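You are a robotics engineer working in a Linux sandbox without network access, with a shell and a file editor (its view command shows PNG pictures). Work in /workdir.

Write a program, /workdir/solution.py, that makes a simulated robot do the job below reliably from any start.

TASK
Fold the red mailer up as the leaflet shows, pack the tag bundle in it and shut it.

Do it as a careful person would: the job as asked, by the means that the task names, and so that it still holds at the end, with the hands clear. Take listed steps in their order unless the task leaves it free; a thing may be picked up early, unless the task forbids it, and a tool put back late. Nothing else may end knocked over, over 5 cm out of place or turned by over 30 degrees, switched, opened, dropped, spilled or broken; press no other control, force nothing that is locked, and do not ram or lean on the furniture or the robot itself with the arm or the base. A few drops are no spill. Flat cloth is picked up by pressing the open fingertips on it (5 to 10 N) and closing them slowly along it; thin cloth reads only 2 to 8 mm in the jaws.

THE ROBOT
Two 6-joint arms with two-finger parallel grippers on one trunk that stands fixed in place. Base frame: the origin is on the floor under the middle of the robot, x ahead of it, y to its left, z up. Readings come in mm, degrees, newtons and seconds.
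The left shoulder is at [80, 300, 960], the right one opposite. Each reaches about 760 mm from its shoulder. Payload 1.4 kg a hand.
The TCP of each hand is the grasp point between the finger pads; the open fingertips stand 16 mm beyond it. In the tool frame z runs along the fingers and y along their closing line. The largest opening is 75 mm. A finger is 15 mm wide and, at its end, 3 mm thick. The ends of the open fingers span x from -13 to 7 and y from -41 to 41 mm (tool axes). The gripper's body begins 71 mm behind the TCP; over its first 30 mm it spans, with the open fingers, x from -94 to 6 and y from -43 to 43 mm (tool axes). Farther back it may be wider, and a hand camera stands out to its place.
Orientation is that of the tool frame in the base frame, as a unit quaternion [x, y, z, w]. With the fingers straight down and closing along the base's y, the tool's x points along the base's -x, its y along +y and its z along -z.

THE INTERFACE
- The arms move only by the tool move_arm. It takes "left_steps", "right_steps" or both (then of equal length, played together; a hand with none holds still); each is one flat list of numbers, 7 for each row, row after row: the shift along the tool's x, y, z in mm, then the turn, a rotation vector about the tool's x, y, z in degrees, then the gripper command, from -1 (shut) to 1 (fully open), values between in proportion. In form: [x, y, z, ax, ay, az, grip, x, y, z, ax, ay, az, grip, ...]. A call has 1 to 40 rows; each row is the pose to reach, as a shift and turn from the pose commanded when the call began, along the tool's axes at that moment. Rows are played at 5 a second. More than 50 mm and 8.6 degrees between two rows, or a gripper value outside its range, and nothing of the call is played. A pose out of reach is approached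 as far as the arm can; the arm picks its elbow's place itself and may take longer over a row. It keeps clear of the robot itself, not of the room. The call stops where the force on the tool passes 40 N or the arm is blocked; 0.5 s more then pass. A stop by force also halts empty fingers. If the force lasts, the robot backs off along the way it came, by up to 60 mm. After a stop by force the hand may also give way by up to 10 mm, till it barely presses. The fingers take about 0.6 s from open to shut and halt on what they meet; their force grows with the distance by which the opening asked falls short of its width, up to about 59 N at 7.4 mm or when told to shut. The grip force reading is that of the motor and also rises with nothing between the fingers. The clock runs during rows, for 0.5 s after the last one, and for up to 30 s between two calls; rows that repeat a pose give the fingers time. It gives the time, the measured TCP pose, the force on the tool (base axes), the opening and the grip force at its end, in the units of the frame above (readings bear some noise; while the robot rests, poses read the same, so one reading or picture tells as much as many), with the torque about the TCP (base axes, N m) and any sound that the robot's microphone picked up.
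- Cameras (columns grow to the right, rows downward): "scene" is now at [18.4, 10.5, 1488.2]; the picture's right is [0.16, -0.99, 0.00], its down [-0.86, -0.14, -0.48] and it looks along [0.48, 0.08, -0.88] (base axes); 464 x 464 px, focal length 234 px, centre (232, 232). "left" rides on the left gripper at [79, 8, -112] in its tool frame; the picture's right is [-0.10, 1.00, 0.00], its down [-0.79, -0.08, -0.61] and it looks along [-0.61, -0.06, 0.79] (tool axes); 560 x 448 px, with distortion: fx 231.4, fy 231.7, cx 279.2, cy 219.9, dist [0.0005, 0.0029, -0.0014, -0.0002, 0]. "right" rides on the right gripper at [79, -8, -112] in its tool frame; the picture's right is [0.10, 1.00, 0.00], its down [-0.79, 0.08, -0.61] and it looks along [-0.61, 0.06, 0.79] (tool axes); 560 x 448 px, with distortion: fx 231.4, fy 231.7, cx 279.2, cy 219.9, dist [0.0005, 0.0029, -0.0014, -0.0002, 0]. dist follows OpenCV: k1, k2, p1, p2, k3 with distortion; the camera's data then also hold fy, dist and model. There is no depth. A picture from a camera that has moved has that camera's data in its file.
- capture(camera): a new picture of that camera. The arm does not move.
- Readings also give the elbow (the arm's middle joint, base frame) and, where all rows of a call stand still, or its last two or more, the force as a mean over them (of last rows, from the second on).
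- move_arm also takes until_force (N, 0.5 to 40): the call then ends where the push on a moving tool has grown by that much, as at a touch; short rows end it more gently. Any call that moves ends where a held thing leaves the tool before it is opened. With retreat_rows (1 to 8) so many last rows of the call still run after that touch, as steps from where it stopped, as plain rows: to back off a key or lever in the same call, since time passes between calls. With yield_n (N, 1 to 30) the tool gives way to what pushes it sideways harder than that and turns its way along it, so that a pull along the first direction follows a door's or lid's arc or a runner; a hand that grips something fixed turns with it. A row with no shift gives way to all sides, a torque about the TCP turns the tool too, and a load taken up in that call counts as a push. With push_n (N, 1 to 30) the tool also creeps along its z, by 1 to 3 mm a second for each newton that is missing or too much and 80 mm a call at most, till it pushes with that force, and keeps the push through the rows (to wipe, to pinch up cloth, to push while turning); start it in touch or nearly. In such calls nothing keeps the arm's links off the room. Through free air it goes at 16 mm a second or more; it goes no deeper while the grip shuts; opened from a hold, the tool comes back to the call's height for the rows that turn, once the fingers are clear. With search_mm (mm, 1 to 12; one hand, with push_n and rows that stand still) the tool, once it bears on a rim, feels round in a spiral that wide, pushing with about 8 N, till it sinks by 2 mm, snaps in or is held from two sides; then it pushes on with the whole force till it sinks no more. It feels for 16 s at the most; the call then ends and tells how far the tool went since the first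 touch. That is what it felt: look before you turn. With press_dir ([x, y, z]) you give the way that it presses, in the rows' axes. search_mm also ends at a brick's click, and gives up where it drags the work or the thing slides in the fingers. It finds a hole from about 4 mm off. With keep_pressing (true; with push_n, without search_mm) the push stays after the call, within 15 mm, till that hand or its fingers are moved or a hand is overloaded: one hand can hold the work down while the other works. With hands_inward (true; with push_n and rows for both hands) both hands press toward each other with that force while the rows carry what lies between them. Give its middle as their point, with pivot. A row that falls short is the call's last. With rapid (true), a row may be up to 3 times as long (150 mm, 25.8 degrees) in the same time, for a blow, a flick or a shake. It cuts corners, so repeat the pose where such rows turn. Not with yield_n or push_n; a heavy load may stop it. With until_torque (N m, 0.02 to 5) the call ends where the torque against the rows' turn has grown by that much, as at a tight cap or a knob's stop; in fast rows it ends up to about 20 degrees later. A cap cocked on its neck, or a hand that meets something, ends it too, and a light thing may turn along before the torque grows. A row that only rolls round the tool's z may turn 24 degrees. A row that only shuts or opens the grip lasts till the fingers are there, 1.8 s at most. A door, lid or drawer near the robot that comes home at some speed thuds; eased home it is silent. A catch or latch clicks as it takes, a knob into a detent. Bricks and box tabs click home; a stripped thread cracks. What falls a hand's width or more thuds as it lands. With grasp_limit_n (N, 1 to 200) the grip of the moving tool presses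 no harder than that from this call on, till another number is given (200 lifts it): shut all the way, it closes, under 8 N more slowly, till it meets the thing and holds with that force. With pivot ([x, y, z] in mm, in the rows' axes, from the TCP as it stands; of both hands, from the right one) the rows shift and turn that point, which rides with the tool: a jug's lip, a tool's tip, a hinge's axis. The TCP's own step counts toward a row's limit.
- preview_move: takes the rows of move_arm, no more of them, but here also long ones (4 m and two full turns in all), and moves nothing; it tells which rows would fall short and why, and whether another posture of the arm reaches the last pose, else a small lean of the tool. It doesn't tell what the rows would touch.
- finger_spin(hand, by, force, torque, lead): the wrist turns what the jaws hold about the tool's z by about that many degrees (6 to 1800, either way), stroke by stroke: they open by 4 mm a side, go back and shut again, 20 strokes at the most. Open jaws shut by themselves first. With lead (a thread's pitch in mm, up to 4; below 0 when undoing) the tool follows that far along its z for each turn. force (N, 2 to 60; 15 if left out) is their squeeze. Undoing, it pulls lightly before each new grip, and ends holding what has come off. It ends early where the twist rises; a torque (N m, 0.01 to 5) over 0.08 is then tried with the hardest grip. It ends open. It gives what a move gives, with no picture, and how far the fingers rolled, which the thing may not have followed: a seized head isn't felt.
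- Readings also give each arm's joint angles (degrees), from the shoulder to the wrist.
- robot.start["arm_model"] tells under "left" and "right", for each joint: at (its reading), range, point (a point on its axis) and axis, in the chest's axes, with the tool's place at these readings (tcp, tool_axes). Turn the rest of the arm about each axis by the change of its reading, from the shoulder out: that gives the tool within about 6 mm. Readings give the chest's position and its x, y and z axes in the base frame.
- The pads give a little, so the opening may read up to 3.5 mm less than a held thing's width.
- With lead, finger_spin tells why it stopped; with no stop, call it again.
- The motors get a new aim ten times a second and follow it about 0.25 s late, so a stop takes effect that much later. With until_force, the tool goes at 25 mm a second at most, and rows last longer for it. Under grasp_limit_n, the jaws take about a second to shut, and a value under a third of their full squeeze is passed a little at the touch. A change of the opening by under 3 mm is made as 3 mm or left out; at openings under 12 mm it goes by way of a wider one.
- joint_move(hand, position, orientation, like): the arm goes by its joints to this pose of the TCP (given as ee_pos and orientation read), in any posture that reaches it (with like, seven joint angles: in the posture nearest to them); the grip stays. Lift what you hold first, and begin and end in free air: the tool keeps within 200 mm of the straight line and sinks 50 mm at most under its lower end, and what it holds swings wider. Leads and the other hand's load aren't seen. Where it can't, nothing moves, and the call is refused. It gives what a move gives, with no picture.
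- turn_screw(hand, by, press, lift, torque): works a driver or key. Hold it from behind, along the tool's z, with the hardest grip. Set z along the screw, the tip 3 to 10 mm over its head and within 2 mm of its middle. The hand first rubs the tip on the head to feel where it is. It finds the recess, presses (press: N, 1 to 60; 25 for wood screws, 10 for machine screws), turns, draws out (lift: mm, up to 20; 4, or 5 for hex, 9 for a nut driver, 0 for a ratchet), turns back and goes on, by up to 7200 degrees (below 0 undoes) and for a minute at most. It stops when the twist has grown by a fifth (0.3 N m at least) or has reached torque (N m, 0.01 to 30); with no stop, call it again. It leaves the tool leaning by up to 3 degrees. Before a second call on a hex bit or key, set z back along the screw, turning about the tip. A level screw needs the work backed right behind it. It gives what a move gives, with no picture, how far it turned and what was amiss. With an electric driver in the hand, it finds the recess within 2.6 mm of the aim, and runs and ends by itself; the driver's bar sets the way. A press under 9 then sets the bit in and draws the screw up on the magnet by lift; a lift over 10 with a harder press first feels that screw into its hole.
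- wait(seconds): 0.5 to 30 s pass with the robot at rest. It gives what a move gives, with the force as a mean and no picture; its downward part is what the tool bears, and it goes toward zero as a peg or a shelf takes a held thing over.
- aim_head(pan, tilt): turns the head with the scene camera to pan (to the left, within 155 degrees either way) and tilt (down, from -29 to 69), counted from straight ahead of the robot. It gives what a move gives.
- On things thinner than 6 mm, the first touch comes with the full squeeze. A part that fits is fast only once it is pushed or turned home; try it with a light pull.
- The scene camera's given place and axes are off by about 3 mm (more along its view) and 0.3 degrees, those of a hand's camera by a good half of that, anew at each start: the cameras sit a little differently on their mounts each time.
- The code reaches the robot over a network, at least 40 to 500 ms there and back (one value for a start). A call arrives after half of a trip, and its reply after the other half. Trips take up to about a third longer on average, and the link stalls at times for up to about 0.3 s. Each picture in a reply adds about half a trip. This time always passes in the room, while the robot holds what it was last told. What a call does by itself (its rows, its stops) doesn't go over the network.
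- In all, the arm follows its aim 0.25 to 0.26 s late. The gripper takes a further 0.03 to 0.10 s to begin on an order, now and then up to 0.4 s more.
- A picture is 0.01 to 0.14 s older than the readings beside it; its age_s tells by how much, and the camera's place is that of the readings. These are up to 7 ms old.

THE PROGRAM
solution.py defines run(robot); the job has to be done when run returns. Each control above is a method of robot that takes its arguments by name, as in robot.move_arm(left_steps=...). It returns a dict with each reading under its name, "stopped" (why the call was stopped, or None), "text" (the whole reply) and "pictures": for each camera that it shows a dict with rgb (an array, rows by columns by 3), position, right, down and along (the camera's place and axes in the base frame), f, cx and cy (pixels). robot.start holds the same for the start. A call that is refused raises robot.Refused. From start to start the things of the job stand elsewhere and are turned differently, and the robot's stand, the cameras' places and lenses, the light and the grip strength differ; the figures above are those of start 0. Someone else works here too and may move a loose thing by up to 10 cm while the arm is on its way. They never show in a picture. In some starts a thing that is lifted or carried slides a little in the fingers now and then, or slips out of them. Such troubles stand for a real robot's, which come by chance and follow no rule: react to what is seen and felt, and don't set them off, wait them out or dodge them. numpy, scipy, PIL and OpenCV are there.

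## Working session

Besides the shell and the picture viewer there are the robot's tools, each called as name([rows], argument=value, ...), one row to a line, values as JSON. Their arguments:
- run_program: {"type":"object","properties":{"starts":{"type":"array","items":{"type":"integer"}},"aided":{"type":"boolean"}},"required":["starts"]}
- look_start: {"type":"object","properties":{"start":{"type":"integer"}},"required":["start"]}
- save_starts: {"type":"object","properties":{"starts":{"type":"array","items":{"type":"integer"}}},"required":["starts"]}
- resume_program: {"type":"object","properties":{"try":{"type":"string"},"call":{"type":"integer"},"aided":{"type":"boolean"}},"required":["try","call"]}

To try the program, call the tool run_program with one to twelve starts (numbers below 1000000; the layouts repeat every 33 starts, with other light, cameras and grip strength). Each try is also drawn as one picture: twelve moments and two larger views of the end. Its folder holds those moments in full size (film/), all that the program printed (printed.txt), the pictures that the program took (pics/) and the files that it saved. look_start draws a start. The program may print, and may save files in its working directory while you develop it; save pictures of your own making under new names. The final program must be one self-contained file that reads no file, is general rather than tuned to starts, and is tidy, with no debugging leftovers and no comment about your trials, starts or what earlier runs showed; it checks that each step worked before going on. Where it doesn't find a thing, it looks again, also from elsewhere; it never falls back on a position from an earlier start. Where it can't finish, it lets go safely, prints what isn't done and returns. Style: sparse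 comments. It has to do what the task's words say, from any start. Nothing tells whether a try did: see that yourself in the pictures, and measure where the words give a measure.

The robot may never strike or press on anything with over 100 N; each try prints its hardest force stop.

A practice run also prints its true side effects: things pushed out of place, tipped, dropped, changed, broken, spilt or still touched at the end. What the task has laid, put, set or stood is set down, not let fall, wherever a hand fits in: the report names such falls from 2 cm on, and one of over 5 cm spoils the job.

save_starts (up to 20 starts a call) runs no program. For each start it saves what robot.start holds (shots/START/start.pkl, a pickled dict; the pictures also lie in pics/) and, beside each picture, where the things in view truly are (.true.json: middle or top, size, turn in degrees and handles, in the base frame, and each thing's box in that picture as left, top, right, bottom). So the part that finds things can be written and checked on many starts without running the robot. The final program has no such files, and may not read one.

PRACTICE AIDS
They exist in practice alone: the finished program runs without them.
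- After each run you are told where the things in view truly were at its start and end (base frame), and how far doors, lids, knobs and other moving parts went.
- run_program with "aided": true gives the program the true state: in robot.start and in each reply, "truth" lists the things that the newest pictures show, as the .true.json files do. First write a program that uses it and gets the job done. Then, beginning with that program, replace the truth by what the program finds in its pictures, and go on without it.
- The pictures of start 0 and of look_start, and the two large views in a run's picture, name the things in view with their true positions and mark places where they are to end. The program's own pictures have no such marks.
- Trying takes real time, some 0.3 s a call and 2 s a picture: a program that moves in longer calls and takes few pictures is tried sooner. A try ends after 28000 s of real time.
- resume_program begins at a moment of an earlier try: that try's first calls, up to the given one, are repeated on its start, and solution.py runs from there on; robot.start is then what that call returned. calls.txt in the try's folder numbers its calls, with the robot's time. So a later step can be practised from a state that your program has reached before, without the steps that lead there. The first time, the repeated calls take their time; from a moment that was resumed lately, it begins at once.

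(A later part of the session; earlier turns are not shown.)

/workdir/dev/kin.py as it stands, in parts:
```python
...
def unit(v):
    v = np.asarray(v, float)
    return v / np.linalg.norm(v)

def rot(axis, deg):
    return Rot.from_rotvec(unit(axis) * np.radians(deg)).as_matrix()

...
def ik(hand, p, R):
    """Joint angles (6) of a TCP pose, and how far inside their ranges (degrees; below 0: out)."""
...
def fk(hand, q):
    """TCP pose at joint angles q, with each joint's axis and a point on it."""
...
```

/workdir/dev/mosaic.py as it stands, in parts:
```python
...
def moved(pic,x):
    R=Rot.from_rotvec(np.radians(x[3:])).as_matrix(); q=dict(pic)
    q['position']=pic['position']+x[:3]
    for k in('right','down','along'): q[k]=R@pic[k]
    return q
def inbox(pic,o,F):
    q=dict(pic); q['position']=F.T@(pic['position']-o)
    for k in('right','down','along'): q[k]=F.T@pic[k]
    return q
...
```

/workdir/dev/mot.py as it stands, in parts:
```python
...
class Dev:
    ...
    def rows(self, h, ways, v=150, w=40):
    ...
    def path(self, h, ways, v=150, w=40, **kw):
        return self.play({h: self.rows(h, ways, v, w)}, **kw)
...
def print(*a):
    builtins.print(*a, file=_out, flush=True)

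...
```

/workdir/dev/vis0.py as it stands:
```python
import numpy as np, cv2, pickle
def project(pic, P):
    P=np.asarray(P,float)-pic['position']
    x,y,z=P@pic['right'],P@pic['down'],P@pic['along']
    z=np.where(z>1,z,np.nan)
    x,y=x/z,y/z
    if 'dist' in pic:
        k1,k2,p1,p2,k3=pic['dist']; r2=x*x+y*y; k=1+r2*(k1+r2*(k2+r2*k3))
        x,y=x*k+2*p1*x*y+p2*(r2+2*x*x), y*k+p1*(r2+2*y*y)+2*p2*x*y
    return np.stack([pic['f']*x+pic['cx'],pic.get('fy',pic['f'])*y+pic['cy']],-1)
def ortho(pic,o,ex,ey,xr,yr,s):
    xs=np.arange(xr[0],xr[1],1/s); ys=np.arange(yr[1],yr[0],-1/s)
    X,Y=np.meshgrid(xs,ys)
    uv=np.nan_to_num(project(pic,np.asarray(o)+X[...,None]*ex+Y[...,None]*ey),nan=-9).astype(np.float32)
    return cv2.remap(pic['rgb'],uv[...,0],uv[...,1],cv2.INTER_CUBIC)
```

run_program(starts=[11,24,3], aided=true)

```text
start 11: the program ran to its end; ended at 176 s after 91 calls; force stops 0; side effects: none; picture: runs/010_start11/film.png
truly, at the start (base frame, mm): red mailer middle [410.0, -9.0, 741.0], turned -77.0 degrees; tag bundle middle [531.0, -178.0, 751.0], turned 91.0 degrees; red mailer inside top [414.0, -8.0, 742.0], turned -77.0 degrees; red mailer left front ear middle [323.0, 72.0, 741.0], turned to -0.0 degrees (shut 90.0, open 0.0); red mailer left wall top middle [382.0, 118.0, 741.0], turned to -0.0 degrees (shut 90.0, open 0.0); red mailer left outer wall middle [388.0, 93.0, 741.0], turned to -0.0 degrees (shut 90.0, open 0.0); red mailer left inner wall middle [376.0, 143.0, 741.0], turned to 0.0 degrees (shut 90.0, open 0.0); red mailer front wall middle [343.0, -24.0, 741.0], turned to 0.0 degrees (shut 90.0, open 0.0); red mailer left back ear middle [455.0, 101.0, 741.0], turned to 0.0 degrees (shut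 90.0, open 0.0); red mailer back wall middle [478.0, 6.0, 741.0], turned to -0.0 degrees (shut 90.0, open 0.0); red mailer left lid wing middle [527.0, 109.0, 741.0], turned to 0.0 degrees (shut 90.0, open 0.0); red mailer right front ear middle [365.0, -119.0, 741.0], turned to -0.0 degrees (shut 90.0, open 0.0); red mailer lid middle [545.0, 21.0, 741.0], turned to -0.0 degrees (shut 90.0, open 0.0); red mailer right outer wall middle [433.0, -111.0, 741.0], turned to -0.0 degrees (shut 90.0, open 0.0); red mailer right back ear middle [498.0, -90.0, 741.0], turned to 0.0 degrees (shut 90.0, open 0.0); red mailer right wall top middle [439.0, -136.0, 741.0], turned to -0.0 degrees (shut 90.0, open 0.0)
truly, at the end (base frame, mm): red mailer middle [410.0, -9.0, 741.0], turned -77.0 degrees; tag bundle middle [531.0, -178.0, 751.0], turned 91.0 degrees; red mailer inside top [414.0, -8.0, 742.0], turned -77.0 degrees; red mailer right inner wall middle [444.0, -161.0, 741.0], turned to 0.0 degrees (shut 90.0, open 0.0); red mailer right wall top middle [439.0, -136.0, 741.0], turned to -0.0 degrees (shut 90.0, open 0.0); red mailer right outer wall middle [433.0, -111.0, 741.0], turned to -0.0 degrees (shut 90.0, open 0.0); red mailer right front ear middle [365.0, -119.0, 741.0], turned to -0.0 degrees (shut 90.0, open 0.0); red mailer right back ear middle [498.0, -90.0, 741.0], turned to 0.0 degrees (shut 90.0, open 0.0); red mailer front wall middle [343.0, -24.0, 741.0], turned to 0.0 degrees (shut 90.0, open 0.0); red mailer right lid wing middle [566.0, -66.0, 741.0], turned to 0.0 degrees (shut 90.0, open 0.0); red mailer back wall middle [478.0, 6.0, 741.0], turned to -0.0 degrees (shut 90.0, open 0.0); red mailer lid middle [545.0, 21.0, 741.0], turned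 to -0.0 degrees (shut 90.0, open 0.0); red mailer left front ear middle [323.0, 72.0, 741.0], turned to -0.0 degrees (shut 90.0, open 0.0); red mailer left outer wall middle [388.0, 93.0, 741.0], turned to -0.0 degrees (shut 90.0, open 0.0); red mailer tuck flap middle [609.0, 35.0, 741.0], turned to -0.0 degrees (shut 90.0, open 0.0); red mailer left back ear middle [455.0, 101.0, 741.0], turned to 0.0 degrees (shut 90.0, open 0.0)
truly, parts that move: red mailer left front ear turns from 90 (shut) to 0 (open) degrees: -0 at the start, -0 to -0 on the way, -0 at the end; red mailer left wall top turns from 90 (shut) to 0 (open) degrees: -0 at the start, -0 to -0 on the way, -0 at the end; red mailer left outer wall turns from 90 (shut) to 0 (open) degrees: -0 at the start, -0 to -0 on the way, -0 at the end; red mailer left inner wall turns from 90 (shut) to 0 (open) degrees: 0 at the start, 0 to 0 on the way, 0 at the end; red mailer front wall turns from 90 (shut) to 0 (open) degrees: 0 at the start, 0 to 0 on the way, 0 at the end; red mailer left back ear turns from 90 (shut) to 0 (open) degrees: 0 at the start, 0 to 0 on the way, 0 at the end; red mailer back wall turns from 90 (shut) to 0 (open) degrees: -0 at the start, -0 to -0 on the way, -0 at the end; red mailer left lid wing turns from 90 (shut) to 0 (open) degrees: 0 at the start, 0 to 0 on the way, 0 at the end

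start 24: the program ran to its end; ended at 205 s after 96 calls; force stops 0; side effects: none; picture: runs/010_start24/film.png
truly, at the start (base frame, mm): red mailer middle [335.0, 23.0, 741.0], turned -57.0 degrees; tag bundle middle [492.0, -140.0, 751.0], turned -151.0 degrees; red mailer inside top [339.0, 25.0, 742.0], turned -57.0 degrees; red mailer left back ear middle [338.0, 142.0, 741.0], turned to 0.0 degrees (shut 90.0, open 0.0); red mailer left lid wing middle [402.0, 174.0, 741.0], turned to 0.0 degrees (shut 90.0, open 0.0); red mailer left outer wall middle [278.0, 110.0, 741.0], turned to -0.0 degrees (shut 90.0, open 0.0); red mailer left wall top middle [263.0, 131.0, 741.0], turned to -0.0 degrees (shut 90.0, open 0.0); red mailer left inner wall middle [250.0, 152.0, 741.0], turned to -0.0 degrees (shut 90.0, open 0.0); red mailer back wall middle [393.0, 61.0, 741.0], turned to -0.0 degrees (shut 90.0, open 0.0); red mailer lid middle [450.0, 99.0, 741.0], turned to -0.0 degrees (shut 90.0, open 0.0); red mailer tuck flap middle [505.0, 135.0, 741.0], turned to -0.0 degrees (shut 90.0, open 0.0); red mailer left front ear middle [225.0, 67.0, 741.0], turned to -0.0 degrees (shut 90.0, open 0.0); red mailer front wall middle [278.0, -15.0, 741.0], turned to 0.0 degrees (shut 90.0, open 0.0); red mailer right lid wing middle [501.0, 25.0, 741.0], turned to 0.0 degrees (shut 90.0, open 0.0); red mailer right back ear middle [446.0, -22.0, 741.0], turned to 0.0 degrees (shut 90.0, open 0.0); red mailer right outer wall middle [393.0, -64.0, 741.0], turned to -0.0 degrees (shut 90.0, open 0.0)
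truly, at the end (base frame, mm): red mailer middle [335.0, 23.0, 741.0], turned -57.0 degrees; tag bundle middle [492.0, -140.0, 751.0], turned -151.0 degrees; red mailer inside top [339.0, 25.0, 742.0], turned -57.0 degrees; red mailer front wall middle [278.0, -15.0, 741.0], turned to 0.0 degrees (shut 90.0, open 0.0); red mailer left front ear middle [225.0, 67.0, 741.0], turned to -0.0 degrees (shut 90.0, open 0.0); red mailer left outer wall middle [278.0, 110.0, 741.0], turned to -0.0 degrees (shut 90.0, open 0.0); red mailer left wall top middle [263.0, 131.0, 741.0], turned to -0.0 degrees (shut 90.0, open 0.0); red mailer left inner wall middle [250.0, 152.0, 741.0], turned to -0.0 degrees (shut 90.0, open 0.0); red mailer back wall middle [393.0, 61.0, 741.0], turned to -0.0 degrees (shut 90.0, open 0.0); red mailer left back ear middle [338.0, 142.0, 741.0], turned to 0.0 degrees (shut 90.0, open 0.0); red mailer right front ear middle [333.0, -96.0, 741.0], turned to -0.0 degrees (shut 90.0, open 0.0); red mailer right outer wall middle [393.0, -64.0, 741.0], turned to -0.0 degrees (shut 90.0, open 0.0); red mailer right wall top middle [407.0, -86.0, 741.0], turned to -0.0 degrees (shut 90.0, open 0.0); red mailer right back ear middle [446.0, -22.0, 741.0], turned to 0.0 degrees (shut 90.0, open 0.0); red mailer lid middle [450.0, 99.0, 741.0], turned to -0.0 degrees (shut 90.0, open 0.0); red mailer left lid wing middle [402.0, 174.0, 741.0], turned to 0.0 degrees (shut 90.0, open 0.0)
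truly, parts that move: red mailer left back ear turns from 90 (shut) to 0 (open) degrees: 0 at the start, 0 to 0 on the way, 0 at the end; red mailer left lid wing turns from 90 (shut) to 0 (open) degrees: 0 at the start, 0 to 0 on the way, 0 at the end; red mailer left outer wall turns from 90 (shut) to 0 (open) degrees: -0 at the start, -0 to -0 on the way, -0 at the end; red mailer left wall top turns from 90 (shut) to 0 (open) degrees: -0 at the start, -0 to -0 on the way, -0 at the end; red mailer left inner wall turns from 90 (shut) to 0 (open) degrees: -0 at the start, -0 to -0 on the way, -0 at the end; red mailer back wall turns from 90 (shut) to 0 (open) degrees: -0 at the start, -0 to -0 on the way, -0 at the end; red mailer lid turns from 90 (shut) to 0 (open) degrees: -0 at the start, -0 to -0 on the way, -0 at the end; red mailer tuck flap turns from 90 (shut) to 0 (open) degrees: -0 at the start, -0 to -0 on the way, -0 at the end

start 3: the program ran to its end; ended at 210 s after 95 calls; force stops 0; side effects: none; picture: runs/010_start3/film.png
truly, at the start (base frame, mm): red mailer middle [401.0, 114.0, 741.0], turned -94.0 degrees; tag bundle middle [529.0, -128.0, 751.0], turned 156.0 degrees; red mailer inside top [405.0, 114.0, 742.0], turned -94.0 degrees; red mailer left front ear middle [341.0, 217.0, 741.0], turned to -0.0 degrees (shut 90.0, open 0.0); red mailer left outer wall middle [409.0, 218.0, 741.0], turned to -0.0 degrees (shut 90.0, open 0.0); red mailer front wall middle [332.0, 119.0, 741.0], turned to 0.0 degrees (shut 90.0, open 0.0); red mailer left wall top middle [411.0, 244.0, 741.0], turned to -0.0 degrees (shut 90.0, open 0.0); red mailer left inner wall middle [413.0, 269.0, 741.0], turned to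 0.0 degrees (shut 90.0, open 0.0); red mailer left back ear middle [476.0, 207.0, 741.0], turned to 0.0 degrees (shut 90.0, open 0.0); red mailer back wall middle [470.0, 109.0, 741.0], turned to -0.0 degrees (shut 90.0, open 0.0); red mailer right front ear middle [326.0, 22.0, 741.0], turned to -0.0 degrees (shut 90.0, open 0.0); red mailer right outer wall middle [393.0, 10.0, 741.0], turned to -0.0 degrees (shut 90.0, open 0.0); red mailer left lid wing middle [547.0, 193.0, 741.0], turned to 0.0 degrees (shut 90.0, open 0.0); red mailer lid middle [539.0, 104.0, 741.0], turned to -0.0 degrees (shut 90.0, open 0.0); red mailer right wall top middle [391.0, -16.0, 741.0], turned to -0.0 degrees (shut 90.0, open 0.0); red mailer right back ear middle [461.0, 12.0, 741.0], turned to 0.0 degrees (shut 90.0, open 0.0)
truly, at the end (base frame, mm): red mailer middle [401.0, 114.0, 741.0], turned -94.0 degrees; tag bundle middle [529.0, -128.0, 751.0], turned 156.0 degrees; red mailer inside top [405.0, 114.0, 742.0], turned -94.0 degrees; red mailer right wall top middle [391.0, -16.0, 741.0], turned to -0.0 degrees (shut 90.0, open 0.0); red mailer right outer wall middle [393.0, 10.0, 741.0], turned to -0.0 degrees (shut 90.0, open 0.0); red mailer right inner wall middle [389.0, -41.0, 741.0], turned to 0.0 degrees (shut 90.0, open 0.0); red mailer right back ear middle [461.0, 12.0, 741.0], turned to 0.0 degrees (shut 90.0, open 0.0); red mailer right front ear middle [326.0, 22.0, 741.0], turned to -0.0 degrees (shut 90.0, open 0.0); red mailer right lid wing middle [533.0, 15.0, 741.0], turned to 0.0 degrees (shut 90.0, open 0.0); red mailer back wall middle [470.0, 109.0, 741.0], turned to -0.0 degrees (shut 90.0, open 0.0); red mailer front wall middle [332.0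, 119.0, 741.0], turned to 0.0 degrees (shut 90.0, open 0.0); red mailer lid middle [539.0, 104.0, 741.0], turned to -0.0 degrees (shut 90.0, open 0.0); red mailer tuck flap middle [603.0, 99.0, 741.0], turned to -0.0 degrees (shut 90.0, open 0.0); red mailer left outer wall middle [409.0, 218.0, 741.0], turned to -0.0 degrees (shut 90.0, open 0.0); red mailer left back ear middle [476.0, 207.0, 741.0], turned to 0.0 degrees (shut 90.0, open 0.0); red mailer left front ear middle [341.0, 217.0, 741.0], turned to -0.0 degrees (shut 90.0, open 0.0)
truly, parts that move: red mailer left front ear turns from 90 (shut) to 0 (open) degrees: -0 at the start, -0 to -0 on the way, -0 at the end; red mailer left outer wall turns from 90 (shut) to 0 (open) degrees: -0 at the start, -0 to -0 on the way, -0 at the end; red mailer front wall turns from 90 (shut) to 0 (open) degrees: 0 at the start, 0 to 0 on the way, 0 at the end; red mailer left wall top turns from 90 (shut) to 0 (open) degrees: -0 at the start, -0 to -0 on the way, -0 at the end; red mailer left inner wall turns from 90 (shut) to 0 (open) degrees: 0 at the start, 0 to 0 on the way, 0 at the end; red mailer left back ear turns from 90 (shut) to 0 (open) degrees: 0 at the start, 0 to 0 on the way, 0 at the end; red mailer back wall turns from 90 (shut) to 0 (open) degrees: -0 at the start, -0 to -0 on the way, -0 at the end; red mailer right front ear turns from 90 (shut) to 0 (open) degrees: -0 at the start, -0 to -0 on the way, -0 at the end
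```

```bash
cd /workdir; cat > dev/ba.py <<'E'
import sys,glob; sys.path.insert(0,'/workdir/dev')
from vis0 import *
from kin import *
from mosaic import moved, inbox
from scipy.optimize import least_squares
from scipy.ndimage import map_coordinates
np.set_printoptions(precision=2,suppress=True,linewidth=200)
T=1.6
V=np.array([(11,-92),(78.4,-92),(78.4,-91),(95,-89),(119,-75),(119,-52),(115,-48),
 (127.8,-46),(127.8,-43),(178,-40),(178,40),(127.8,43),(127.8,46),
 (119,52),(119,75),(95,89),(78.4,91),
 (80,97),(90,107),(100,120),(108,132),(108,163),(72,176),(67,183),(67,203),(63,213),(57,220),(47,223),(0,223)],float)
SEG=[(0,1),(2,3),(3,4),(4,5),(8,9),(9,10),(10,11),(13,14),(14,15),(15,16),(17,18),(18,19),(19,20),(20,21),(21,22),(23,24),(24,25),(25,26),(26,27),(27,28)]
def samples(V):
    P=[];N=[];S=[]
    for s in(1,-1):
        for k,(i,j) in enumerate(SEG):
            a,b=V[i],V[j]; L=np.linalg.norm(b-a)
            for t in np.arange(2.5,L-2,3)/L:
                p=a+(b-a)*t; n=np.array([b[1]-a[1],a[0]-b[0]])/L
                if p[0]>170 and abs(p[1])<12: continue
                P.append([s*p[0],p[1],T]);N.append([s*n[0],n[1],0]);S.append((k,t,s))
    return np.array(P),np.array(N),np.array(S)
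def measure(pic,cam,P,N,rng):
    im=pic['rgb'].astype(np.float32); c=im[...,0]-1.25*im[...,1]; g=cv2.GaussianBlur(im[...,1],(0,0),0.5)
    P=P.copy(); P[((cam['position']-P)*N).sum(1)>0,2]=0
    uv=project(cam,P); d=project(cam,P+N)-uv
    tt=project(cam,P+np.c_[-N[:,1],N[:,0],N[:,2]])-uv; n=np.c_[tt[:,1],-tt[:,0]]; n/=np.linalg.norm(n,axis=1)[:,None]; n*=np.sign((n*d).sum(1))[:,None]
    ok=np.flatnonzero(np.isfinite(uv[:,0]+n[:,0])&(uv[:,0]>5)&(uv[:,0]<im.shape[1]-5)&(uv[:,1]>5)&(uv[:,1]<im.shape[0]-5))
    s=np.arange(-rng-4,rng+4.1,0.5); pts=uv[ok,None]+s[:,None]*n[ok,None]
    v=map_coordinates(c,[pts[...,1],pts[...,0]],order=1,mode='nearest'); gg=map_coordinates(g,[pts[...,1],pts[...,0]],order=1,mode='nearest')
    e=(gg[:,10:-6]-gg[:,6:-10])*(v[:,:-16]>25)*(v[:,16:]<15); k=e.argmax(1).clip(1,e.shape[1]-2); i=np.arange(len(k))
    sub=0.5*(e[i,k-1]-e[i,k+1])/np.minimum(e[i,k-1]-2*e[i,k]+e[i,k+1],-1e-3)
    off=s[8+k]+0.5*sub.clip(-1,1); good=(e[i,k]>15)&(e[i,k-1]>0)&(e[i,k+1]>0)
    return ok[good],P[ok][good],(uv[ok]+off[:,None]*n[ok])[good],n[ok][good]
def fit(pic,P,N,x=np.zeros(6),rngs=(22,14,8,4,2)):
    for rng in rngs:
        idx,Q,tgt,nn=measure(pic,moved(pic,x),P,N,rng)
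        r=least_squares(lambda x:np.r_[((project(moved(pic,x),Q)-tgt)*nn).sum(1),x[:3]/50,x[3:]/20],x,loss='cauchy',f_scale=max(rng/5,0.5)); x=r.x
    return x,idx,Q,tgt,nn,r
def truepose(tr):
    m=[t for t in tr if t['name']=='red mailer'][0]
    return np.array([*m['centre'][:2],740]),rot([0,0,1],m['yaw'])
if __name__=='__main__':
    D=[]
    for f in sorted(glob.glob('runs/010*/[lr]*[0-9].pkl')):
        pic,tr,rd=pickle.load(open(f,'rb')); o,F=truepose(tr)
        D.append(dict(f=f,pic=inbox(pic,o,F),o=o,F=F,rd=rd,x=np.zeros(6),raw={k:v for k,v in pic.items() if k!='rgb'}))
    for it in range(4):
        P,N,S=samples(V); rows=[];rhs=[]
        for d in D:
            d['x'],idx,Q,tgt,nn,r=fit(d['pic'],P,N,d['x'],(22,14,8,4,2) if it==0 else (3,2))
            d['m']=(idx,Q,tgt,nn); d['res']=np.median(np.abs(r.fun)); 
            if d['res']>0.35: continue
            cam=moved(d['pic'],d['x']); res=((project(cam,Q)-tgt)*nn).sum(1); k=((project(cam,Q+N[idx])-project(cam,Q))*nn).sum(1)
            A=np.zeros((len(idx),V.size+1)); A[:,-1]=1
            for r_,ii in enumerate(idx):
                sg,t,s=S[ii]; i,j=SEG[int(sg)]; n=N[ii,:2]*[s,1]
                A[r_,2*i:2*i+2]=k[r_]*n*(1-t); A[r_,2*j:2*j+2]=k[r_]*n*t
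            J=np.array([((project(moved(d['pic'],d['x']+e*1e-3),Q)-project(cam,Q))*nn).sum(1)*1e3 for e in np.eye(6)]).T
            w=1/np.sqrt(1+(res/0.5)**2); J*=w[:,None]; A*=w[:,None]; res*=w
            Pj=np.eye(len(J))-J@np.linalg.pinv(J); rows.append(Pj@A); rhs.append(-Pj@res)
        A=np.vstack(rows+[np.eye(V.size+1)*0.7]); dv=np.linalg.lstsq(A,np.r_[np.concatenate(rhs),np.zeros(V.size+1)],rcond=None)[0]
        V=V+dv[:-1].reshape(-1,2); print(it,len(rows),len(D),np.median([d['res'] for d in D]),'bias px',dv[-1])
    print([tuple(map(float,np.round(v,1))) for v in V])
    for d in D: d['pic'].pop('rgb')
    pickle.dump((V,D),open('dev/ba.pkl','wb'))
E
time python3 dev/ba.py
```

```text
0 102 129 0.2905109888702967 bias px 0.02429830138372674
1 129 129 0.08649488858779855 bias px -0.024268280606980525
2 129 129 0.07113223507901674 bias px -0.023327165983757905
3 129 129 0.07220253730212384 bias px -0.02775000561601128
[(11.0, -91.4), (78.4, -91.3), (78.3, -89.9), (94.3, -88.8), (119.1, -74.1), (119.1, -52.0), (115.0, -48.0), (127.8, -46.0), (127.8, -42.8), (176.2, -39.8), (176.2, 40.9), (127.9, 44.0), (127.8, 46.0), (119.0, 52.0), (119.1, 75.3), (94.3, 90.0), (78.4, 90.9), (80.6, 96.4), (91.6, 104.5), (101.9, 117.6), (110.2, 132.3), (110.2, 163.3), (72.3, 176.8), (67.6, 183.0), (67.7, 202.1), (65.4, 211.6), (57.1, 219.8), (48.1, 222.6), (0.0, 222.6)]
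real	0m13.608s
user	0m24.266s
sys	0m0.905s
```

```bash
cd /workdir; cat > dev/ba2.py <<'E'
import sys,glob; sys.path.insert(0,'/workdir/dev')
from ba import *
V,D=pickle.load(open('dev/ba.pkl','rb'))
V=(V-[0,0.55])*1.002
P,N,S=samples(V)
out=[]
for d in D:
    pic=inbox(pickle.load(open(d['f'],'rb'))[0],d['o'],d['F'])
    x,idx,Q,tgt,nn,r=fit(pic,P,N,d['x'],(3,2))
    h='left' if 'left' in d['f'] else 'right'
    cam=moved(pic,x); C=np.c_[cam['right'],cam['down'],cam['along']]
    u,_,vt=np.linalg.svd(C); C=u@vt
    raw=d['raw']; C0=np.c_[raw['right'],raw['down'],raw['along']]; u,_,vt=np.linalg.svd(C0); C0=u@vt
    rd=d['rd']; q=np.delete(rd[h+'_joint angles'],2); p=np.array(rd[h+'_ee_pos']); R=Rot.from_quat(rd[h+'_orientation']).as_matrix()
    log=pickle.load(open(d['f'].rsplit('/',1)[0]+'/log.pkl','rb')); k=[i for i,l in enumerate(log) if l[1]['time']==rd['time']][0]
    qc=ik(h,*log[k][0][h][:2])[0]; qp=ik(h,*log[k-1][0][h][:2])[0]
    out.append(dict(run=d['f'].split('/')[1],h=h,o=d['o'],F=d['F'],cp=cam['position'],C=C,cp0=raw['position'],C0=C0,q=q,p=p,R=R,qc=qc,dirn=np.sign(qc-qp),cov=np.linalg.inv(r.jac.T@r.jac)*0.15**2,Fm=rd[h+'_contact_force'],Tm=rd[h+'_torque']))
pickle.dump(out,open('dev/ba2.pkl','wb'))
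for key in sorted({(d['run'],d['h']) for d in out}):
    G=[d for d in out if (d['run'],d['h'])==key]; h=key[1]
    mp=np.array([d['R'].T@(d['cp0']-d['p']) for d in G]); print(key,mp.mean(0),mp.std(0),np.sqrt(np.median([np.diag(d['cov']) for d in G],0)))
    E=[]
    for d in G:
        cp=d['o']+d['F']@d['cp']; C=d['F']@d['C']; Rt=C@d['C0'].T@d['R']; pt=cp-Rt@(d['R'].T@(d['cp0']-d['p']))
        E.append(np.r_[ik(h,pt,Rt)[0]-ik(h,d['p'],d['R'])[0],pt-d['p']])
    E=np.array(E); print('   mean',E.mean(0),'\n   sd  ',E.std(0))
    if key[0].endswith('11') and h=='left':
        for d,e in zip(G,E): print(np.round(d['q']),d['dirn'],e[:6])
E
python3 dev/ba2.py
```

```text
('010_start11', 'left') [  78.75    7.66 -112.17] [0.42 0.6  0.21] [0.1  0.07 0.07 0.01 0.02 0.01]
   mean [-0.3   2.39 -3.11  2.87  1.51 -2.03  4.77  2.66 -3.08] 
   sd   [0.7  0.65 1.18 0.9  0.19 0.86 4.65 3.14 2.65]
[ 55.  60.  67.  68. 122. -54.] [ 1.  1. -1. -1.  1. -1.] [-0.88  3.28 -5.33  4.28  1.67 -2.22]
[37. 46. 68. 65. 87. 56.] [-1. -1.  1. -1. -1.  1.] [-0.15  2.59 -3.61  3.66  1.78 -2.04]
[ 44.  51.  56.  77. 105.  35.] [ 1.  1. -1.  1.  1. -1.] [-0.54  3.22 -4.88  3.96  1.6  -2.02]
[ 31.  47.  71.  68. 106.  -7.] [-1. -1.  1. -1.  1. -1.] [-0.04  3.   -4.54  3.99  1.43 -1.48]
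[ 55.  44.  99.  31. 127. -66.] [ 1. -1.  1. -1.  1. -1.] [-0.82  2.28 -3.08  3.21  1.44 -2.67]
[  73.   62.   53.   49.  134. -108.] [ 1.  1. -1.  1.  1. -1.] [-0.98  2.95 -3.88  3.16  1.34 -3.14]
[12. 43. 89. 65. 65. 51.] [-1. -1.  1.  1. -1.  1.] [ 0.47  1.85 -2.62  2.61  1.42 -1.2 ]
[ 67.  25. 116.  52. 124. -50.] [ 1. -1.  1. -1.  1. -1.] [-1.43  2.4  -2.31  1.75  1.85 -3.02]
[  64.   66.   56.   60.  141. -106.] [-1.  1. -1.  1.  1. -1.] [-0.7   3.22 -4.85  3.54  1.54 -2.89]
[  37.   16.  135.    6.  107. -107.] [-1. -1.  1. -1. -1.  1.] [ 0.01  2.31 -2.63  3.06  1.54 -1.8 ]
[37. 40. 86. 46. 85. 42.] [-1.  1. -1.  1. -1.  1.] [-0.29  2.16 -2.89  3.35  1.74 -2.13]
[ 31.   8. 148.   5.  58. 108.] [-1. -1.  1. -1. -1.  1.] [-0.03  2.3  -1.78  2.16  1.71 -2.09]
[ 8. 56. 59. 79. 50. 90.] [-1.  1. -1.  1. -1. -1.] [ 0.53  1.51 -2.5   2.36  1.4  -0.84]
[ 54.  28.  98.  44. 101. -93.] [ 1. -1.  1. -1.  1. -1.] [-0.69  2.62 -2.81  3.03  1.48 -2.31]
[ 65.  22. 128.  22. 141. -96.] [ 1. -1.  1. -1.  1. -1.] [-1.33  2.25 -1.76  1.03  1.4  -3.61]
[  56.   19.  151.  -21.  123. -108.] [-1. -1.  1. -1. -1. -1.] [-0.94  2.   -2.12  2.33  1.05 -3.13]
[ 60.  45.  84.  59. 120. -88.] [ 1.  1. -1.  1. -1.  1.] [-0.91  2.72 -3.59  3.09  1.69 -2.42]
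[ 12.  38. 105.  55.  50.  57.] [-1. -1.  1. -1. -1.  1.] [ 0.59  1.54 -2.21  2.16  1.44 -1.05]
[10. 48. 67. 71. 68. 48.] [-1.  1. -1.  1.  1. -1.] [ 0.53  2.06 -3.06  2.92  1.44 -1.16]
[ -7.  33. 114.  47.  46.  68.] [-1. -1.  1. -1. -1.  1.] [ 1.39  0.74 -0.83  0.75  1.11  0.12]
[ 29.  28. 100.  44.  86.  51.] [ 1. -1. -1. -1.  1. -1.] [ 0.07  2.05 -2.24  2.85  1.63 -1.71]
[ 51.  44.  65.  79.  99. -96.] [ 1.  1. -1.  1.  1. -1.] [-0.56  3.54 -4.95  3.85  1.54 -1.97]
('010_start11', 'right') [  78.9    -7.68 -112.32] [0.19 0.38 0.23] [0.1  0.07 0.05 0.01 0.02 0.01]
   mean [-0.   -0.11  1.14 -1.7   0.2   0.56  0.19 -0.15 -3.52] 
   sd   [0.22 0.53 0.97 0.6  0.21 0.28 1.52 1.17 1.08]
('010_start24', 'left') [  78.79    7.8  -111.94] [0.51 0.34 0.28] [0.1  0.08 0.06 0.02 0.02 0.01]
   mean [-1.4   2.6  -2.85  3.38 -0.65 -3.76  5.67  7.46 -3.6 ] 
   sd   [0.77 0.96 2.05 1.34 0.35 0.78 2.44 5.26 3.92]
('010_start24', 'right') [  78.86   -7.78 -112.44] [0.26 0.39 0.19] [0.11 0.08 0.06 0.02 0.02 0.01]
   mean [ 0.51 -1.26  2.21 -2.32  0.68  1.24 -2.86  1.18 -1.15] 
   sd   [0.36 0.94 1.49 1.36 0.24 0.43 1.75 1.96 1.94]
('010_start3', 'left') [  78.61    7.82 -111.93] [0.44 0.41 0.31] [0.09 0.06 0.07 0.01 0.02 0.01]
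   mean [ 0.45  1.29 -0.64 -0.46  2.2   0.8   3.01 -0.63 -4.3 ] 
   sd   [0.65 0.73 0.69 0.66 0.44 0.79 3.51 2.16 3.19]
('010_start3', 'right') [  78.94   -7.85 -112.25] [0.28 0.37 0.35] [0.09 0.07 0.07 0.02 0.02 0.01]
   mean [ -0.97   2.62  -2.9    3.22   2.21   0.38   9.53 -10.37  -6.62] 
   sd   [0.68 1.52 3.27 2.36 0.28 0.86 2.57 5.7  3.17]
```

```bash
cd /workdir; cat > dev/ba3.py <<'E'
import sys,glob,pickle; sys.path.insert(0,'/workdir/dev')
from kin import *
np.set_printoptions(precision=2,suppress=True,linewidth=220)
out=pickle.load(open('dev/ba2.pkl','rb'))
def ortho(C):
    u,_,vt=np.linalg.svd(C); return u@vt
def grav(h,q):
    p,R,ax,pt=fk(h,q)
    ms=[((pt[1]+pt[2])/2,1.4,2),((pt[2]+pt[3])/2,1.0,3),((pt[3]+pt[4])/2,0.45,4),(pt[4]+R[:,2]*20,0.4,5),(p+R@[-35,0,-95],0.6,6)]
    t=np.zeros(6)
    for c,m,n in ms: t[:n]+=(np.cross(c-pt[:n],[0,0,-9.81*m])*ax[:n]).sum(1)/1000
    return t
def cols(d):
    h=d['h']; c=d['cp0']; q=d['q']; p,R,ax,pt=fk(h,q)
    tw=lambda a,o: np.r_[np.cross(a,c-o)*np.radians(1),a]
    tr=lambda a: np.r_[a,0,0,0]
    J=[tw(a,o) for a,o in zip(ax,pt)]; I=np.eye(3); g=grav(h,q); qr=np.radians(q)
    return dict(off=J, camt=[tr(a) for a in R.T], camr=[tw(a,c) for a in R.T], baset=[tr(a) for a in I], baser=[tw(a,pt[0]) for a in I[:2]],
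      gain=[j*(x-m)/50 for j,x,m in zip(J,q,[30,40,90,40,90,0])], grav=[j*x for j,x in zip(J[1:],g[1:])], back=[j*s for j,s in zip(J,d['dirn'])],
      gsign=[j*np.tanh(x/0.03) for j,x in zip(J[3:],g[3:])], sin=[j*np.sin(x) for j,x in zip(J,qr)]+[j*np.cos(x) for j,x in zip(J,qr)],
      length=[tr(unit(pt[i+1]-pt[i])) for i in range(4)], tilt=[tw(np.cross(ax[i],unit(pt[i+1]-pt[i])),pt[i]) for i in (1,2,3)]+[tw(unit(pt[i+1]-pt[i]),pt[i]) for i in (1,2,3)],
      board=[tr(I[0]),tr(I[1]),tw(I[2],d['o'])])
if __name__=='__main__':
  W=np.array([1,1,1,4,4,4.])
  keys=sorted({(d['run'],d['h']) for d in out})
  for use in (['off','camt','camr','board'],['off','camt','camr','board','baset','baser'],['off','camt','camr','board','gain'],['off','camt','camr','board','grav'],['off','camt','camr','board','back'],['off','camt','camr','board','length'],['off','camt','camr','board','tilt'],['off','camt','camr','board','grav','gain'],['off','camt','camr','board','grav','gain','back'],['off','camt','camr','board','grav','gain','back','gsign'],['off','camt','camr','board','grav','back','sin']):
    print(use); rs=[]
    for key in keys:
        A=[];y=[]
        for d in out:
            if (d['run'],d['h'])!=key: continue
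            y.append(np.r_[d['o']+d['F']@d['cp']-d['cp0'],Rot.from_matrix(d['F']@d['C']@d['C0'].T).as_rotvec(degrees=True)]*W)
            c=cols(d); A.append(np.array(sum([c[k] for k in use],[])).T*W[:,None])
        A=np.vstack(A);y=np.concatenate(y)
        sd=np.concatenate([[dict(camt=1.5,camr=0.3,board=0.4).get(k,3)]*len(c[k]) for k in use])
        x=np.linalg.lstsq(np.vstack([A,np.diag(0.4/sd)]),np.r_[y,sd*0],rcond=None)[0]
        r=(y-A@x).reshape(-1,6)/W; rs.append((r[:,:3].std(),r[:,3:].std()))
        if use[-1]=='gsign':
            i=0; s=''
            for k in use: s+=f' {k}{x[i:i+len(c[k])]}'; i+=len(c[k])
            print('    ',key,s)
    print('   ',np.array(rs).T.ravel())
E
python3 dev/ba3.py
```

```text
['off', 'camt', 'camr', 'board']
    [1.2  0.93 1.16 1.06 1.19 1.17 0.2  0.16 0.21 0.18 0.28 0.12]
['off', 'camt', 'camr', 'board', 'baset', 'baser']
    [0.76 0.83 0.86 0.64 0.73 0.72 0.15 0.14 0.11 0.14 0.16 0.12]
['off', 'camt', 'camr', 'board', 'gain']
    [1.08 0.73 1.03 0.92 1.13 0.97 0.22 0.13 0.18 0.14 0.23 0.15]
['off', 'camt', 'camr', 'board', 'grav']
    [1.15 0.81 1.02 0.94 1.11 1.02 0.16 0.12 0.19 0.14 0.23 0.11]
['off', 'camt', 'camr', 'board', 'back']
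    [1.13 0.7  1.09 0.9  1.17 1.06 0.19 0.14 0.19 0.15 0.27 0.14]
['off', 'camt', 'camr', 'board', 'length']
    [1.27 0.73 1.06 0.9  1.09 0.89 0.2  0.16 0.2  0.17 0.28 0.12]
['off', 'camt', 'camr', 'board', 'tilt']
    [1.19 0.91 1.17 1.   1.16 1.1  0.18 0.15 0.17 0.16 0.24 0.12]
['off', 'camt', 'camr', 'board', 'grav', 'gain']
    [1.02 0.68 0.92 0.89 1.09 0.87 0.19 0.11 0.18 0.12 0.23 0.15]
['off', 'camt', 'camr', 'board', 'grav', 'gain', 'back']
    [1.   0.61 0.92 0.76 1.07 0.8  0.18 0.09 0.17 0.12 0.22 0.14]
['off', 'camt', 'camr', 'board', 'grav', 'gain', 'back', 'gsign']
     ('010_start11', 'left')  off[-0.15  0.69 -3.14  2.84  1.43 -2.03] camt[-0.53  0.9   2.5 ] camr[ 0.02 -0.06 -0.  ] board[ 3.41 -3.02  0.03] grav[ 0.06  0.35  0.47 -1.12 -0.17] gain[-0.49  0.3   0.99  0.61 -0.34  0.12] back[-0.1   0.02  0.03  0.   -0.04 -0.01] gsign[0.17 0.07 0.13]
     ('010_start11', 'right')  off[ 0.21  1.59 -0.83 -1.27  0.33  0.75] camt[ 0.75 -1.65  1.56] camr[-0.27 -0.16  0.13] board[-0.26 -0.25  0.18] grav[-0.18  0.4   0.1   1.08  0.31] gain[-0.03  0.79 -0.18 -0.31  0.52 -0.02] back[-0.12  0.02  0.05  0.02 -0.02 -0.06] gsign[0.01 0.08 0.01]
     ('010_start24', 'left')  off[-1.62  2.59 -3.05  2.9  -0.95 -2.29] camt[-0.43 -1.12  2.3 ] camr[ 0.18 -0.44  0.16] board[ 3.29 -2.96 -1.66] grav[-0.14  0.51 -0.17  0.93  0.03] gain[-0.59  1.05  0.44  0.12  0.65  0.06] back[-0.04 -0.03 -0.05 -0.06 -0.04 -0.08] gsign[ 0.06 -0.15 -0.45]
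     ('010_start24', 'right')  off[ 0.6   0.75  0.54 -2.    0.51  0.07] camt[ 0.11 -0.23 -2.18] camr[ 0.02 -0.25  0.02] board[-0.91 -0.85 -1.05] grav[-0.13  0.2  -0.32  2.67 -0.02] gain[ 0.04  0.65 -0.65 -0.72  1.16 -0.02] back[-0.03 -0.14 -0.03  0.03  0.05 -0.11] gsign[0.18 0.05 0.17]
     ('010_start3', 'left')  off[ 0.38  1.12 -1.48  0.5   2.07  0.14] camt[-2.19  0.3   3.89] camr[-0.11 -0.11 -0.09] board[ 1.73 -1.01  0.42] grav[-0.09  0.35 -0.18  0.12  0.26] gain[-0.27  0.33 -0.03 -0.38  0.37  0.14] back[-0.04  0.11  0.12  0.11 -0.07 -0.06] gsign[ 0.05 -0.06 -0.09]
     ('010_start3', 'right')  off[-0.52 -0.97 -3.33  4.04  2.27  2.18] camt[-2.3   1.96  5.83] camr[-0.11  0.24 -0.11] board[1.96 2.17 1.24] grav[0.22 0.32 0.44 3.52 0.42] gain[-0.56  0.02  1.15  0.58  1.38  0.29] back[-0.02 -0.09 -0.09 -0.08 -0.06 -0.19] gsign[0.17 0.01 0.59]
    [0.99 0.61 0.91 0.75 1.07 0.78 0.18 0.09 0.17 0.11 0.22 0.14]
['off', 'camt', 'camr', 'board', 'grav', 'back', 'sin']
    [0.91 0.55 0.9  0.72 1.01 0.77 0.18 0.09 0.17 0.12 0.22 0.14]
```

```bash
cd /workdir; cat > dev/ba4.py <<'E'
from ba3 import *
W=np.array([1,1,1,4,4,4.])
keys=sorted({(d['run'],d['h']) for d in out})
B=['off','camt','camr','board','baset','baser']
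for use in (B,B+['grav'],B+['gain'],B+['back'],B+['length'],B+['tilt'],B+['grav','back'],B+['grav','back','gain'],B+['grav','back','length'],B+['grav','back','gsign'],B+['grav','back','gain','length','tilt'],B+['grav','back','sin']):
    print(use[6:]); rs=[]
    for key in keys:
        A=[];y=[]
        for d in out:
            if (d['run'],d['h'])!=key: continue
            y.append(np.r_[d['o']+d['F']@d['cp']-d['cp0'],Rot.from_matrix(d['F']@d['C']@d['C0'].T).as_rotvec(degrees=True)]*W)
            c=cols(d); A.append(np.array(sum([c[k] for k in use],[])).T*W[:,None])
        A=np.vstack(A);y=np.concatenate(y)
        sd=np.concatenate([[dict(camt=1.5,camr=0.3,board=0.4,baset=20).get(k,3)]*len(c[k]) for k in use])
        x=np.linalg.lstsq(np.vstack([A,np.diag(0.4/sd)]),np.r_[y,sd*0],rcond=None)[0]
        r=(y-A@x).reshape(-1,6)/W; rs.append((r[:,:3].std(),r[:,3:].std()))
        if use[6:] in (['grav','back'],['grav','back','gain']):
            i=0; s=''
            for k in use: s+=f' {k}{x[i:i+len(c[k])]}'; i+=len(c[k])
            print('    ',key[0][9:],key[1][0],s)
    print('   ',np.array(rs).T.ravel())
E
python3 dev/ba4.py
```

```text
[]
    [0.76 0.83 0.86 0.65 0.73 0.72 0.15 0.14 0.11 0.14 0.16 0.12]
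['grav']
    [0.68 0.68 0.67 0.54 0.59 0.57 0.1  0.1  0.12 0.1  0.09 0.09]
['gain']
    [0.53 0.48 0.5  0.48 0.49 0.51 0.1  0.1  0.1  0.1  0.09 0.09]
['back']
    [0.61 0.53 0.76 0.6  0.64 0.62 0.12 0.12 0.08 0.11 0.14 0.12]
['length']
    [0.42 0.48 0.49 0.48 0.39 0.44 0.15 0.14 0.11 0.14 0.16 0.11]
['tilt']
    [0.74 0.81 0.83 0.64 0.71 0.65 0.15 0.14 0.11 0.14 0.16 0.11]
['grav', 'back']
     11 l  off[-0.16  0.04  0.09  2.05  1.04 -1.91] camt[-0.36  1.2   0.24] camr[-0.02  0.   -0.07] board[ 0. -0. -0.] baset[ 8.99 -6.43 -2.19] baser[ 0.23 -0.61] grav[0.02 0.12 0.66 0.56 0.89] back[-0.12 -0.07 -0.06 -0.06 -0.05 -0.03]
     11 r  off[ 0.46  0.27 -0.29 -0.84  0.03  0.89] camt[ 0.8  -1.74  1.72] camr[-0.3  -0.15  0.15] board[ 0.   -0.    0.01] baset[ 0.23 -2.54 -1.73] baser[ 0.02 -0.68] grav[0.02 0.15 0.53 0.68 2.58] back[-0.15 -0.04 -0.02  0.   -0.05 -0.03]
     24 l  off[ 0.11  0.25 -0.31  3.19 -1.5  -2.16] camt[-0.31 -0.9   1.63] camr[ 0.08 -0.24  0.1 ] board[ 0.01  0.   -0.04] baset[16.02  3.2  -4.39] baser[ 0.07 -0.92] grav[ 0.04  0.13  0.5   0.77 -3.54] back[-0.08 -0.05 -0.04 -0.06 -0.03 -0.08]
     24 r  off[-0.3  -0.05  0.02 -1.6   0.01  0.2 ] camt[-0.15 -0.73 -0.93] camr[ 0.04 -0.19  0.07] board[-0.    0.   -0.03] baset[-7.58  1.84 -0.52] baser[-0.02 -0.83] grav[0.04 0.11 0.67 0.59 3.12] back[-0.05 -0.03  0.02 -0.03 -0.   -0.08]
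     3 l  off[ 0.1   1.18 -0.69  0.43  1.69  0.37] camt[-1.47  0.83  2.98] camr[-0.13 -0.15 -0.08] board[ 0. -0.  0.] baset[ 2.36 -3.9  -1.31] baser[ 0.09 -1.25] grav[-0.01  0.23  0.33  0.48 -3.13] back[-0.05 -0.06  0.   -0.03 -0.05 -0.09]
     3 r  off[ 0.75  0.42 -0.07  3.01  1.96  2.44] camt[-1.92  1.3   4.07] camr[-0.19  0.07 -0.07] board[ 0.01 -0.    0.07] baset[17.33 -1.18 -1.46] baser[ 0.3  -0.96] grav[0.03 0.14 0.82 1.07 1.65] back[-0.05 -0.05 -0.01 -0.03 -0.06 -0.08]
    [0.54 0.42 0.61 0.5  0.5  0.46 0.07 0.07 0.09 0.07 0.07 0.08]
['grav', 'back', 'gain']
     11 l  off[-0.1   0.65  0.86  1.76  0.99 -1.9 ] camt[-0.38  1.37 -1.2 ] camr[-0.02  0.01 -0.09] board[ 0. -0. -0.] baset[10.24 -7.07 -2.7 ] baser[ 0.28 -0.6 ] grav[-0.08  0.08  0.44  0.91  0.76] back[-0.08 -0.07 -0.03 -0.05 -0.04 -0.01] gain[-0.14  0.19 -0.51 -0.37  0.18 -0.02]
     11 r  off[ 0.47  1.08 -0.14 -1.06 -0.02  0.88] camt[ 0.89 -1.69  0.96] camr[-0.29 -0.1   0.15] board[ 0.   -0.    0.01] baset[ 0.83 -1.94 -1.6 ] baser[-0.11 -0.58] grav[-0.1   0.2   0.23  2.31  1.87] back[-0.11 -0.02 -0.   -0.   -0.04 -0.04] gain[-0.11  0.46 -0.32 -0.38  0.72 -0.  ]
     24 l  off[ 0.09  2.32 -0.02  2.85 -1.52 -2.19] camt[-0.34 -0.88  0.36] camr[ 0.1  -0.36  0.09] board[ 0.01  0.   -0.04] baset[16.86  2.22 -4.38] baser[ 0.08 -0.94] grav[-0.2   0.23 -0.11 -0.98 -2.04] back[-0.05 -0.05 -0.   -0.03 -0.02 -0.03] gain[-0.12  0.98 -0.57 -0.65 -0.62 -0.04]
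     24 r  off[-0.31  1.35 -0.32 -1.81  0.03  0.19] camt[-0.03 -0.64 -1.69] camr[ 0.05 -0.19  0.06] board[-0.    0.   -0.03] baset[-7.3   2.43 -0.12] baser[-0.1  -0.75] grav[-0.12  0.26  0.26  1.26  2.19] back[-0.04 -0.03  0.02 -0.02 -0.01 -0.06] gain[-0.07  0.67 -0.23 -0.4   0.35 -0.02]
     3 l  off[0.11 0.73 0.4  0.28 1.69 0.39] camt[-1.34  0.84  1.45] camr[-0.13 -0.15 -0.09] board[ 0. -0.  0.] baset[ 3.62 -4.46 -3.34] baser[ 0.08 -1.25] grav[-0.01  0.13 -0.22  0.19 -2.12] back[-0.04 -0.02  0.07  0.04 -0.04 -0.1 ] gain[-0.06 -0.34 -0.66 -0.8  -0.12  0.04]
     3 r  off[ 0.73  3.1  -0.87  2.7   1.93  2.41] camt[-2.03  1.33  3.29] camr[-0.16  0.08 -0.08] board[ 0.01 -0.    0.06] baset[17.39 -0.41 -0.51] baser[ 0.25 -0.95] grav[-0.25  0.41  0.36  1.28  3.41] back[-0.03 -0.03  0.   -0.01 -0.05 -0.1 ] gain[-0.12  1.19 -0.32 -0.48  0.11  0.05]
    [0.43 0.35 0.44 0.43 0.41 0.4  0.08 0.06 0.09 0.07 0.07 0.07]
['grav', 'back', 'length']
    [0.3  0.32 0.37 0.4  0.3  0.33 0.07 0.06 0.07 0.07 0.06 0.07]
['grav', 'back', 'gsign']
    [0.54 0.41 0.6  0.5  0.51 0.46 0.07 0.07 0.09 0.07 0.07 0.08]
['grav', 'back', 'gain', 'length', 'tilt']
    [0.29 0.29 0.34 0.36 0.28 0.32 0.06 0.06 0.07 0.06 0.06 0.07]
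['grav', 'back', 'sin']
    [0.38 0.34 0.39 0.43 0.34 0.37 0.07 0.07 0.08 0.07 0.06 0.07]
```

```bash
cd /workdir; cat > dev/ba4.py <<'E'
from ba3 import *
W=np.array([1,1,1,4,4,4.])
keys=sorted({(d['run'],d['h']) for d in out})
def cols2(d):
    c=cols(d); c['scale']=[np.r_[-(d['cp0']-d['o']-d['F']@[0,50,0])/100,0,0,0]]
    h=d['h']; p,R,ax,pt=fk(h,d['q'])
    tw=lambda a,o: np.r_[np.cross(a,d['cp0']-o)*np.radians(1),a]
    g=grav(h,d['q'])
    c['sag']=[tw(ax[1],pt[0])*g[1]]
    return c
def run(loc,glob):
    A=[];y=[]; 
    for d in out:
        k=keys.index((d['run'],d['h'])); c=cols2(d)
        y.append(np.r_[d['o']+d['F']@d['cp']-d['cp0'],Rot.from_matrix(d['F']@d['C']@d['C0'].T).as_rotvec(degrees=True)]*W)
        L=np.array(sum([c[n] for n in loc],[])).T; G=np.array(sum([c[n] for n in glob],[])).T
        M=np.zeros((6,L.shape[1]*len(keys))); M[:,k*L.shape[1]:(k+1)*L.shape[1]]=L
        A.append(np.c_[M,G]*W[:,None])
    A=np.vstack(A);y=np.concatenate(y)
    P=dict(camt=1.5,camr=0.3,board=0.4,baset=20,length=10)
    sd=np.concatenate([[P.get(k,3)]*len(c[k]) for k in loc*len(keys)+glob])
    x=np.linalg.lstsq(np.vstack([A,np.diag(0.4/sd)]),np.r_[y,sd*0],rcond=None)[0]
    r=(y-A@x).reshape(-1,6)/W; print(loc,glob,r[:,:3].std().round(3),r[:,3:].std().round(3)); i=0
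    for key,use in [(k,loc) for k in keys]+[(('','global'),glob)]:
        s=''
        for k in use: s+=f' {k}{x[i:i+len(c[k])]}'; i+=len(c[k])
        print('    ',key[0][9:],key[1][0],s)
run(['off','camt','camr','baset','baser','length'],['grav','back','scale'])
run(['off','camt','camr','baset'],['grav','back','scale','length','baser','sag'])
run(['off','camt','camr','baset'],['grav','back','scale','length','baser','sag','gain','gsign'])
E
python3 dev/ba4.py
```

```text
['off', 'camt', 'camr', 'baset', 'baser', 'length'] ['grav', 'back', 'scale'] 0.36 0.075
     11 l  off[-0.19  0.11  0.2   2.11  1.02 -1.98] camt[ 0.32  1.39 -1.83] camr[-0.03 -0.   -0.09] baset[10.04 -7.5  -2.85] baser[ 0.21 -0.65] length[-1.46 -0.84 -0.46 -0.47]
     11 r  off[ 0.42  0.25 -0.3  -0.57  0.01  0.87] camt[ 1.59 -1.56  0.38] camr[-0.26 -0.14  0.14] baset[ 1.   -1.51 -3.53] baser[-0.01 -0.64] length[-1.79  0.36 -1.16 -0.15]
     24 l  off[ 0.12  0.69 -0.55  3.41 -1.52 -2.19] camt[ 0.36 -0.87  0.27] camr[ 0.09 -0.25  0.1 ] baset[16.4   3.04 -5.72] baser[ 0.13 -0.91] length[-1.1  -0.64 -1.2  -1.3 ]
     24 r  off[-0.39  0.45 -0.09 -1.54  0.01  0.16] camt[ 0.66 -0.53 -2.09] camr[ 0.08 -0.17  0.05] baset[-8.32  1.91 -1.26] baser[ 0.01 -0.87] length[-0.65  0.07 -0.4  -1.14]
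     3 l  off[ 0.09  0.99 -0.49  0.78  1.69  0.36] camt[-0.77  0.86  1.17] camr[-0.13 -0.11 -0.08] baset[ 2.52 -4.1  -1.89] baser[ 0.07 -1.27] length[-1.05 -0.87 -0.38  0.21]
     3 r  off[ 0.67  0.74 -0.2   3.02  1.93  2.33] camt[-1.44  1.4   3.84] camr[-0.12  0.03 -0.09] baset[15.79 -2.07 -1.41] baser[ 0.1  -0.77] length[-1.44  0.26  0.86 -2.87]
      g  grav[ 0.03  0.05  0.54  0.64 -0.09] back[-0.06 -0.04  0.01 -0.02 -0.03 -0.06] scale[0.56]
['off', 'camt', 'camr', 'baset'] ['grav', 'back', 'scale', 'length', 'baser', 'sag'] 0.397 0.084
     11 l  off[-0.17  0.21  0.27  2.18  0.95 -1.95] camt[ 0.3   1.43 -1.47] camr[-0.04 -0.06 -0.1 ] baset[ 9.81 -7.16 -3.37]
     11 r  off[ 0.42  0.57 -0.18 -0.71 -0.06  0.89] camt[ 1.57 -1.61  0.8 ] camr[-0.24 -0.18  0.14] baset[ 0.48 -1.96 -1.81]
     24 l  off[ 0.13  0.61 -0.42  3.36 -1.53 -2.18] camt[ 0.39 -0.87  0.41] camr[ 0.09 -0.24  0.1 ] baset[16.19  3.33 -4.4 ]
     24 r  off[-0.41  0.56 -0.07 -1.55  0.06  0.15] camt[ 0.86 -0.42 -2.9 ] camr[ 0.08 -0.2   0.04] baset[-7.75  2.67 -0.79]
     3 l  off[ 0.06  0.64 -0.62  0.91  1.75  0.31] camt[-0.92  0.75  1.86] camr[-0.13  0.04 -0.08] baset[ 1.77 -3.91 -2.38]
     3 r  off[0.71 0.53 0.13 3.03 1.89 2.37] camt[-1.21  1.36  1.86] camr[-0.13  0.   -0.09] baset[17.76 -0.47 -1.71]
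      g  grav[-0.08  0.05  0.54  0.66  0.09] back[-0.06 -0.04  0.   -0.02 -0.04 -0.05] scale[0.59] length[-1.03 -0.48 -0.49 -0.7 ] baser[ 0.14 -0.9 ] sag[0.11]
['off', 'camt', 'camr', 'baset'] ['grav', 'back', 'scale', 'length', 'baser', 'sag', 'gain', 'gsign'] 0.387 0.077
     11 l  off[-0.18  0.26  0.33  2.21  0.96 -1.95] camt[ 0.31  1.42 -1.42] camr[-0.04 -0.05 -0.1 ] baset[10.28 -7.54 -2.67]
     11 r  off[ 0.4   0.59 -0.09 -0.73 -0.06  0.87] camt[ 1.58 -1.59  0.79] camr[-0.24 -0.17  0.14] baset[ 0.96 -1.46 -1.21]
     24 l  off[ 0.13  0.67 -0.36  3.38 -1.52 -2.16] camt[ 0.39 -0.85  0.4 ] camr[ 0.1  -0.23  0.1 ] baset[16.68  3.05 -3.71]
     24 r  off[-0.44  0.6  -0.01 -1.52  0.06  0.15] camt[ 0.86 -0.4  -2.84] camr[ 0.08 -0.19  0.04] baset[-7.37  3.13 -0.13]
     3 l  off[ 0.07  0.69 -0.52  0.9   1.75  0.31] camt[-0.87  0.74  1.68] camr[-0.12  0.03 -0.08] baset[ 2.41 -4.23 -1.83]
     3 r  off[0.71 0.56 0.23 3.03 1.89 2.39] camt[-1.23  1.33  1.95] camr[-0.14  0.01 -0.09] baset[18.39 -0.08 -0.97]
      g  grav[-0.2   0.05  0.34  0.46 -0.6 ] back[-0.06 -0.04 -0.   -0.02 -0.04 -0.04] scale[0.56] length[-0.79 -1.19 -0.58 -0.69] baser[ 0.13 -0.9 ] sag[0.21] gain[ 0.08  0.17  0.04 -0.01  0.   -0.04] gsign[0.1  0.06 0.01]
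```

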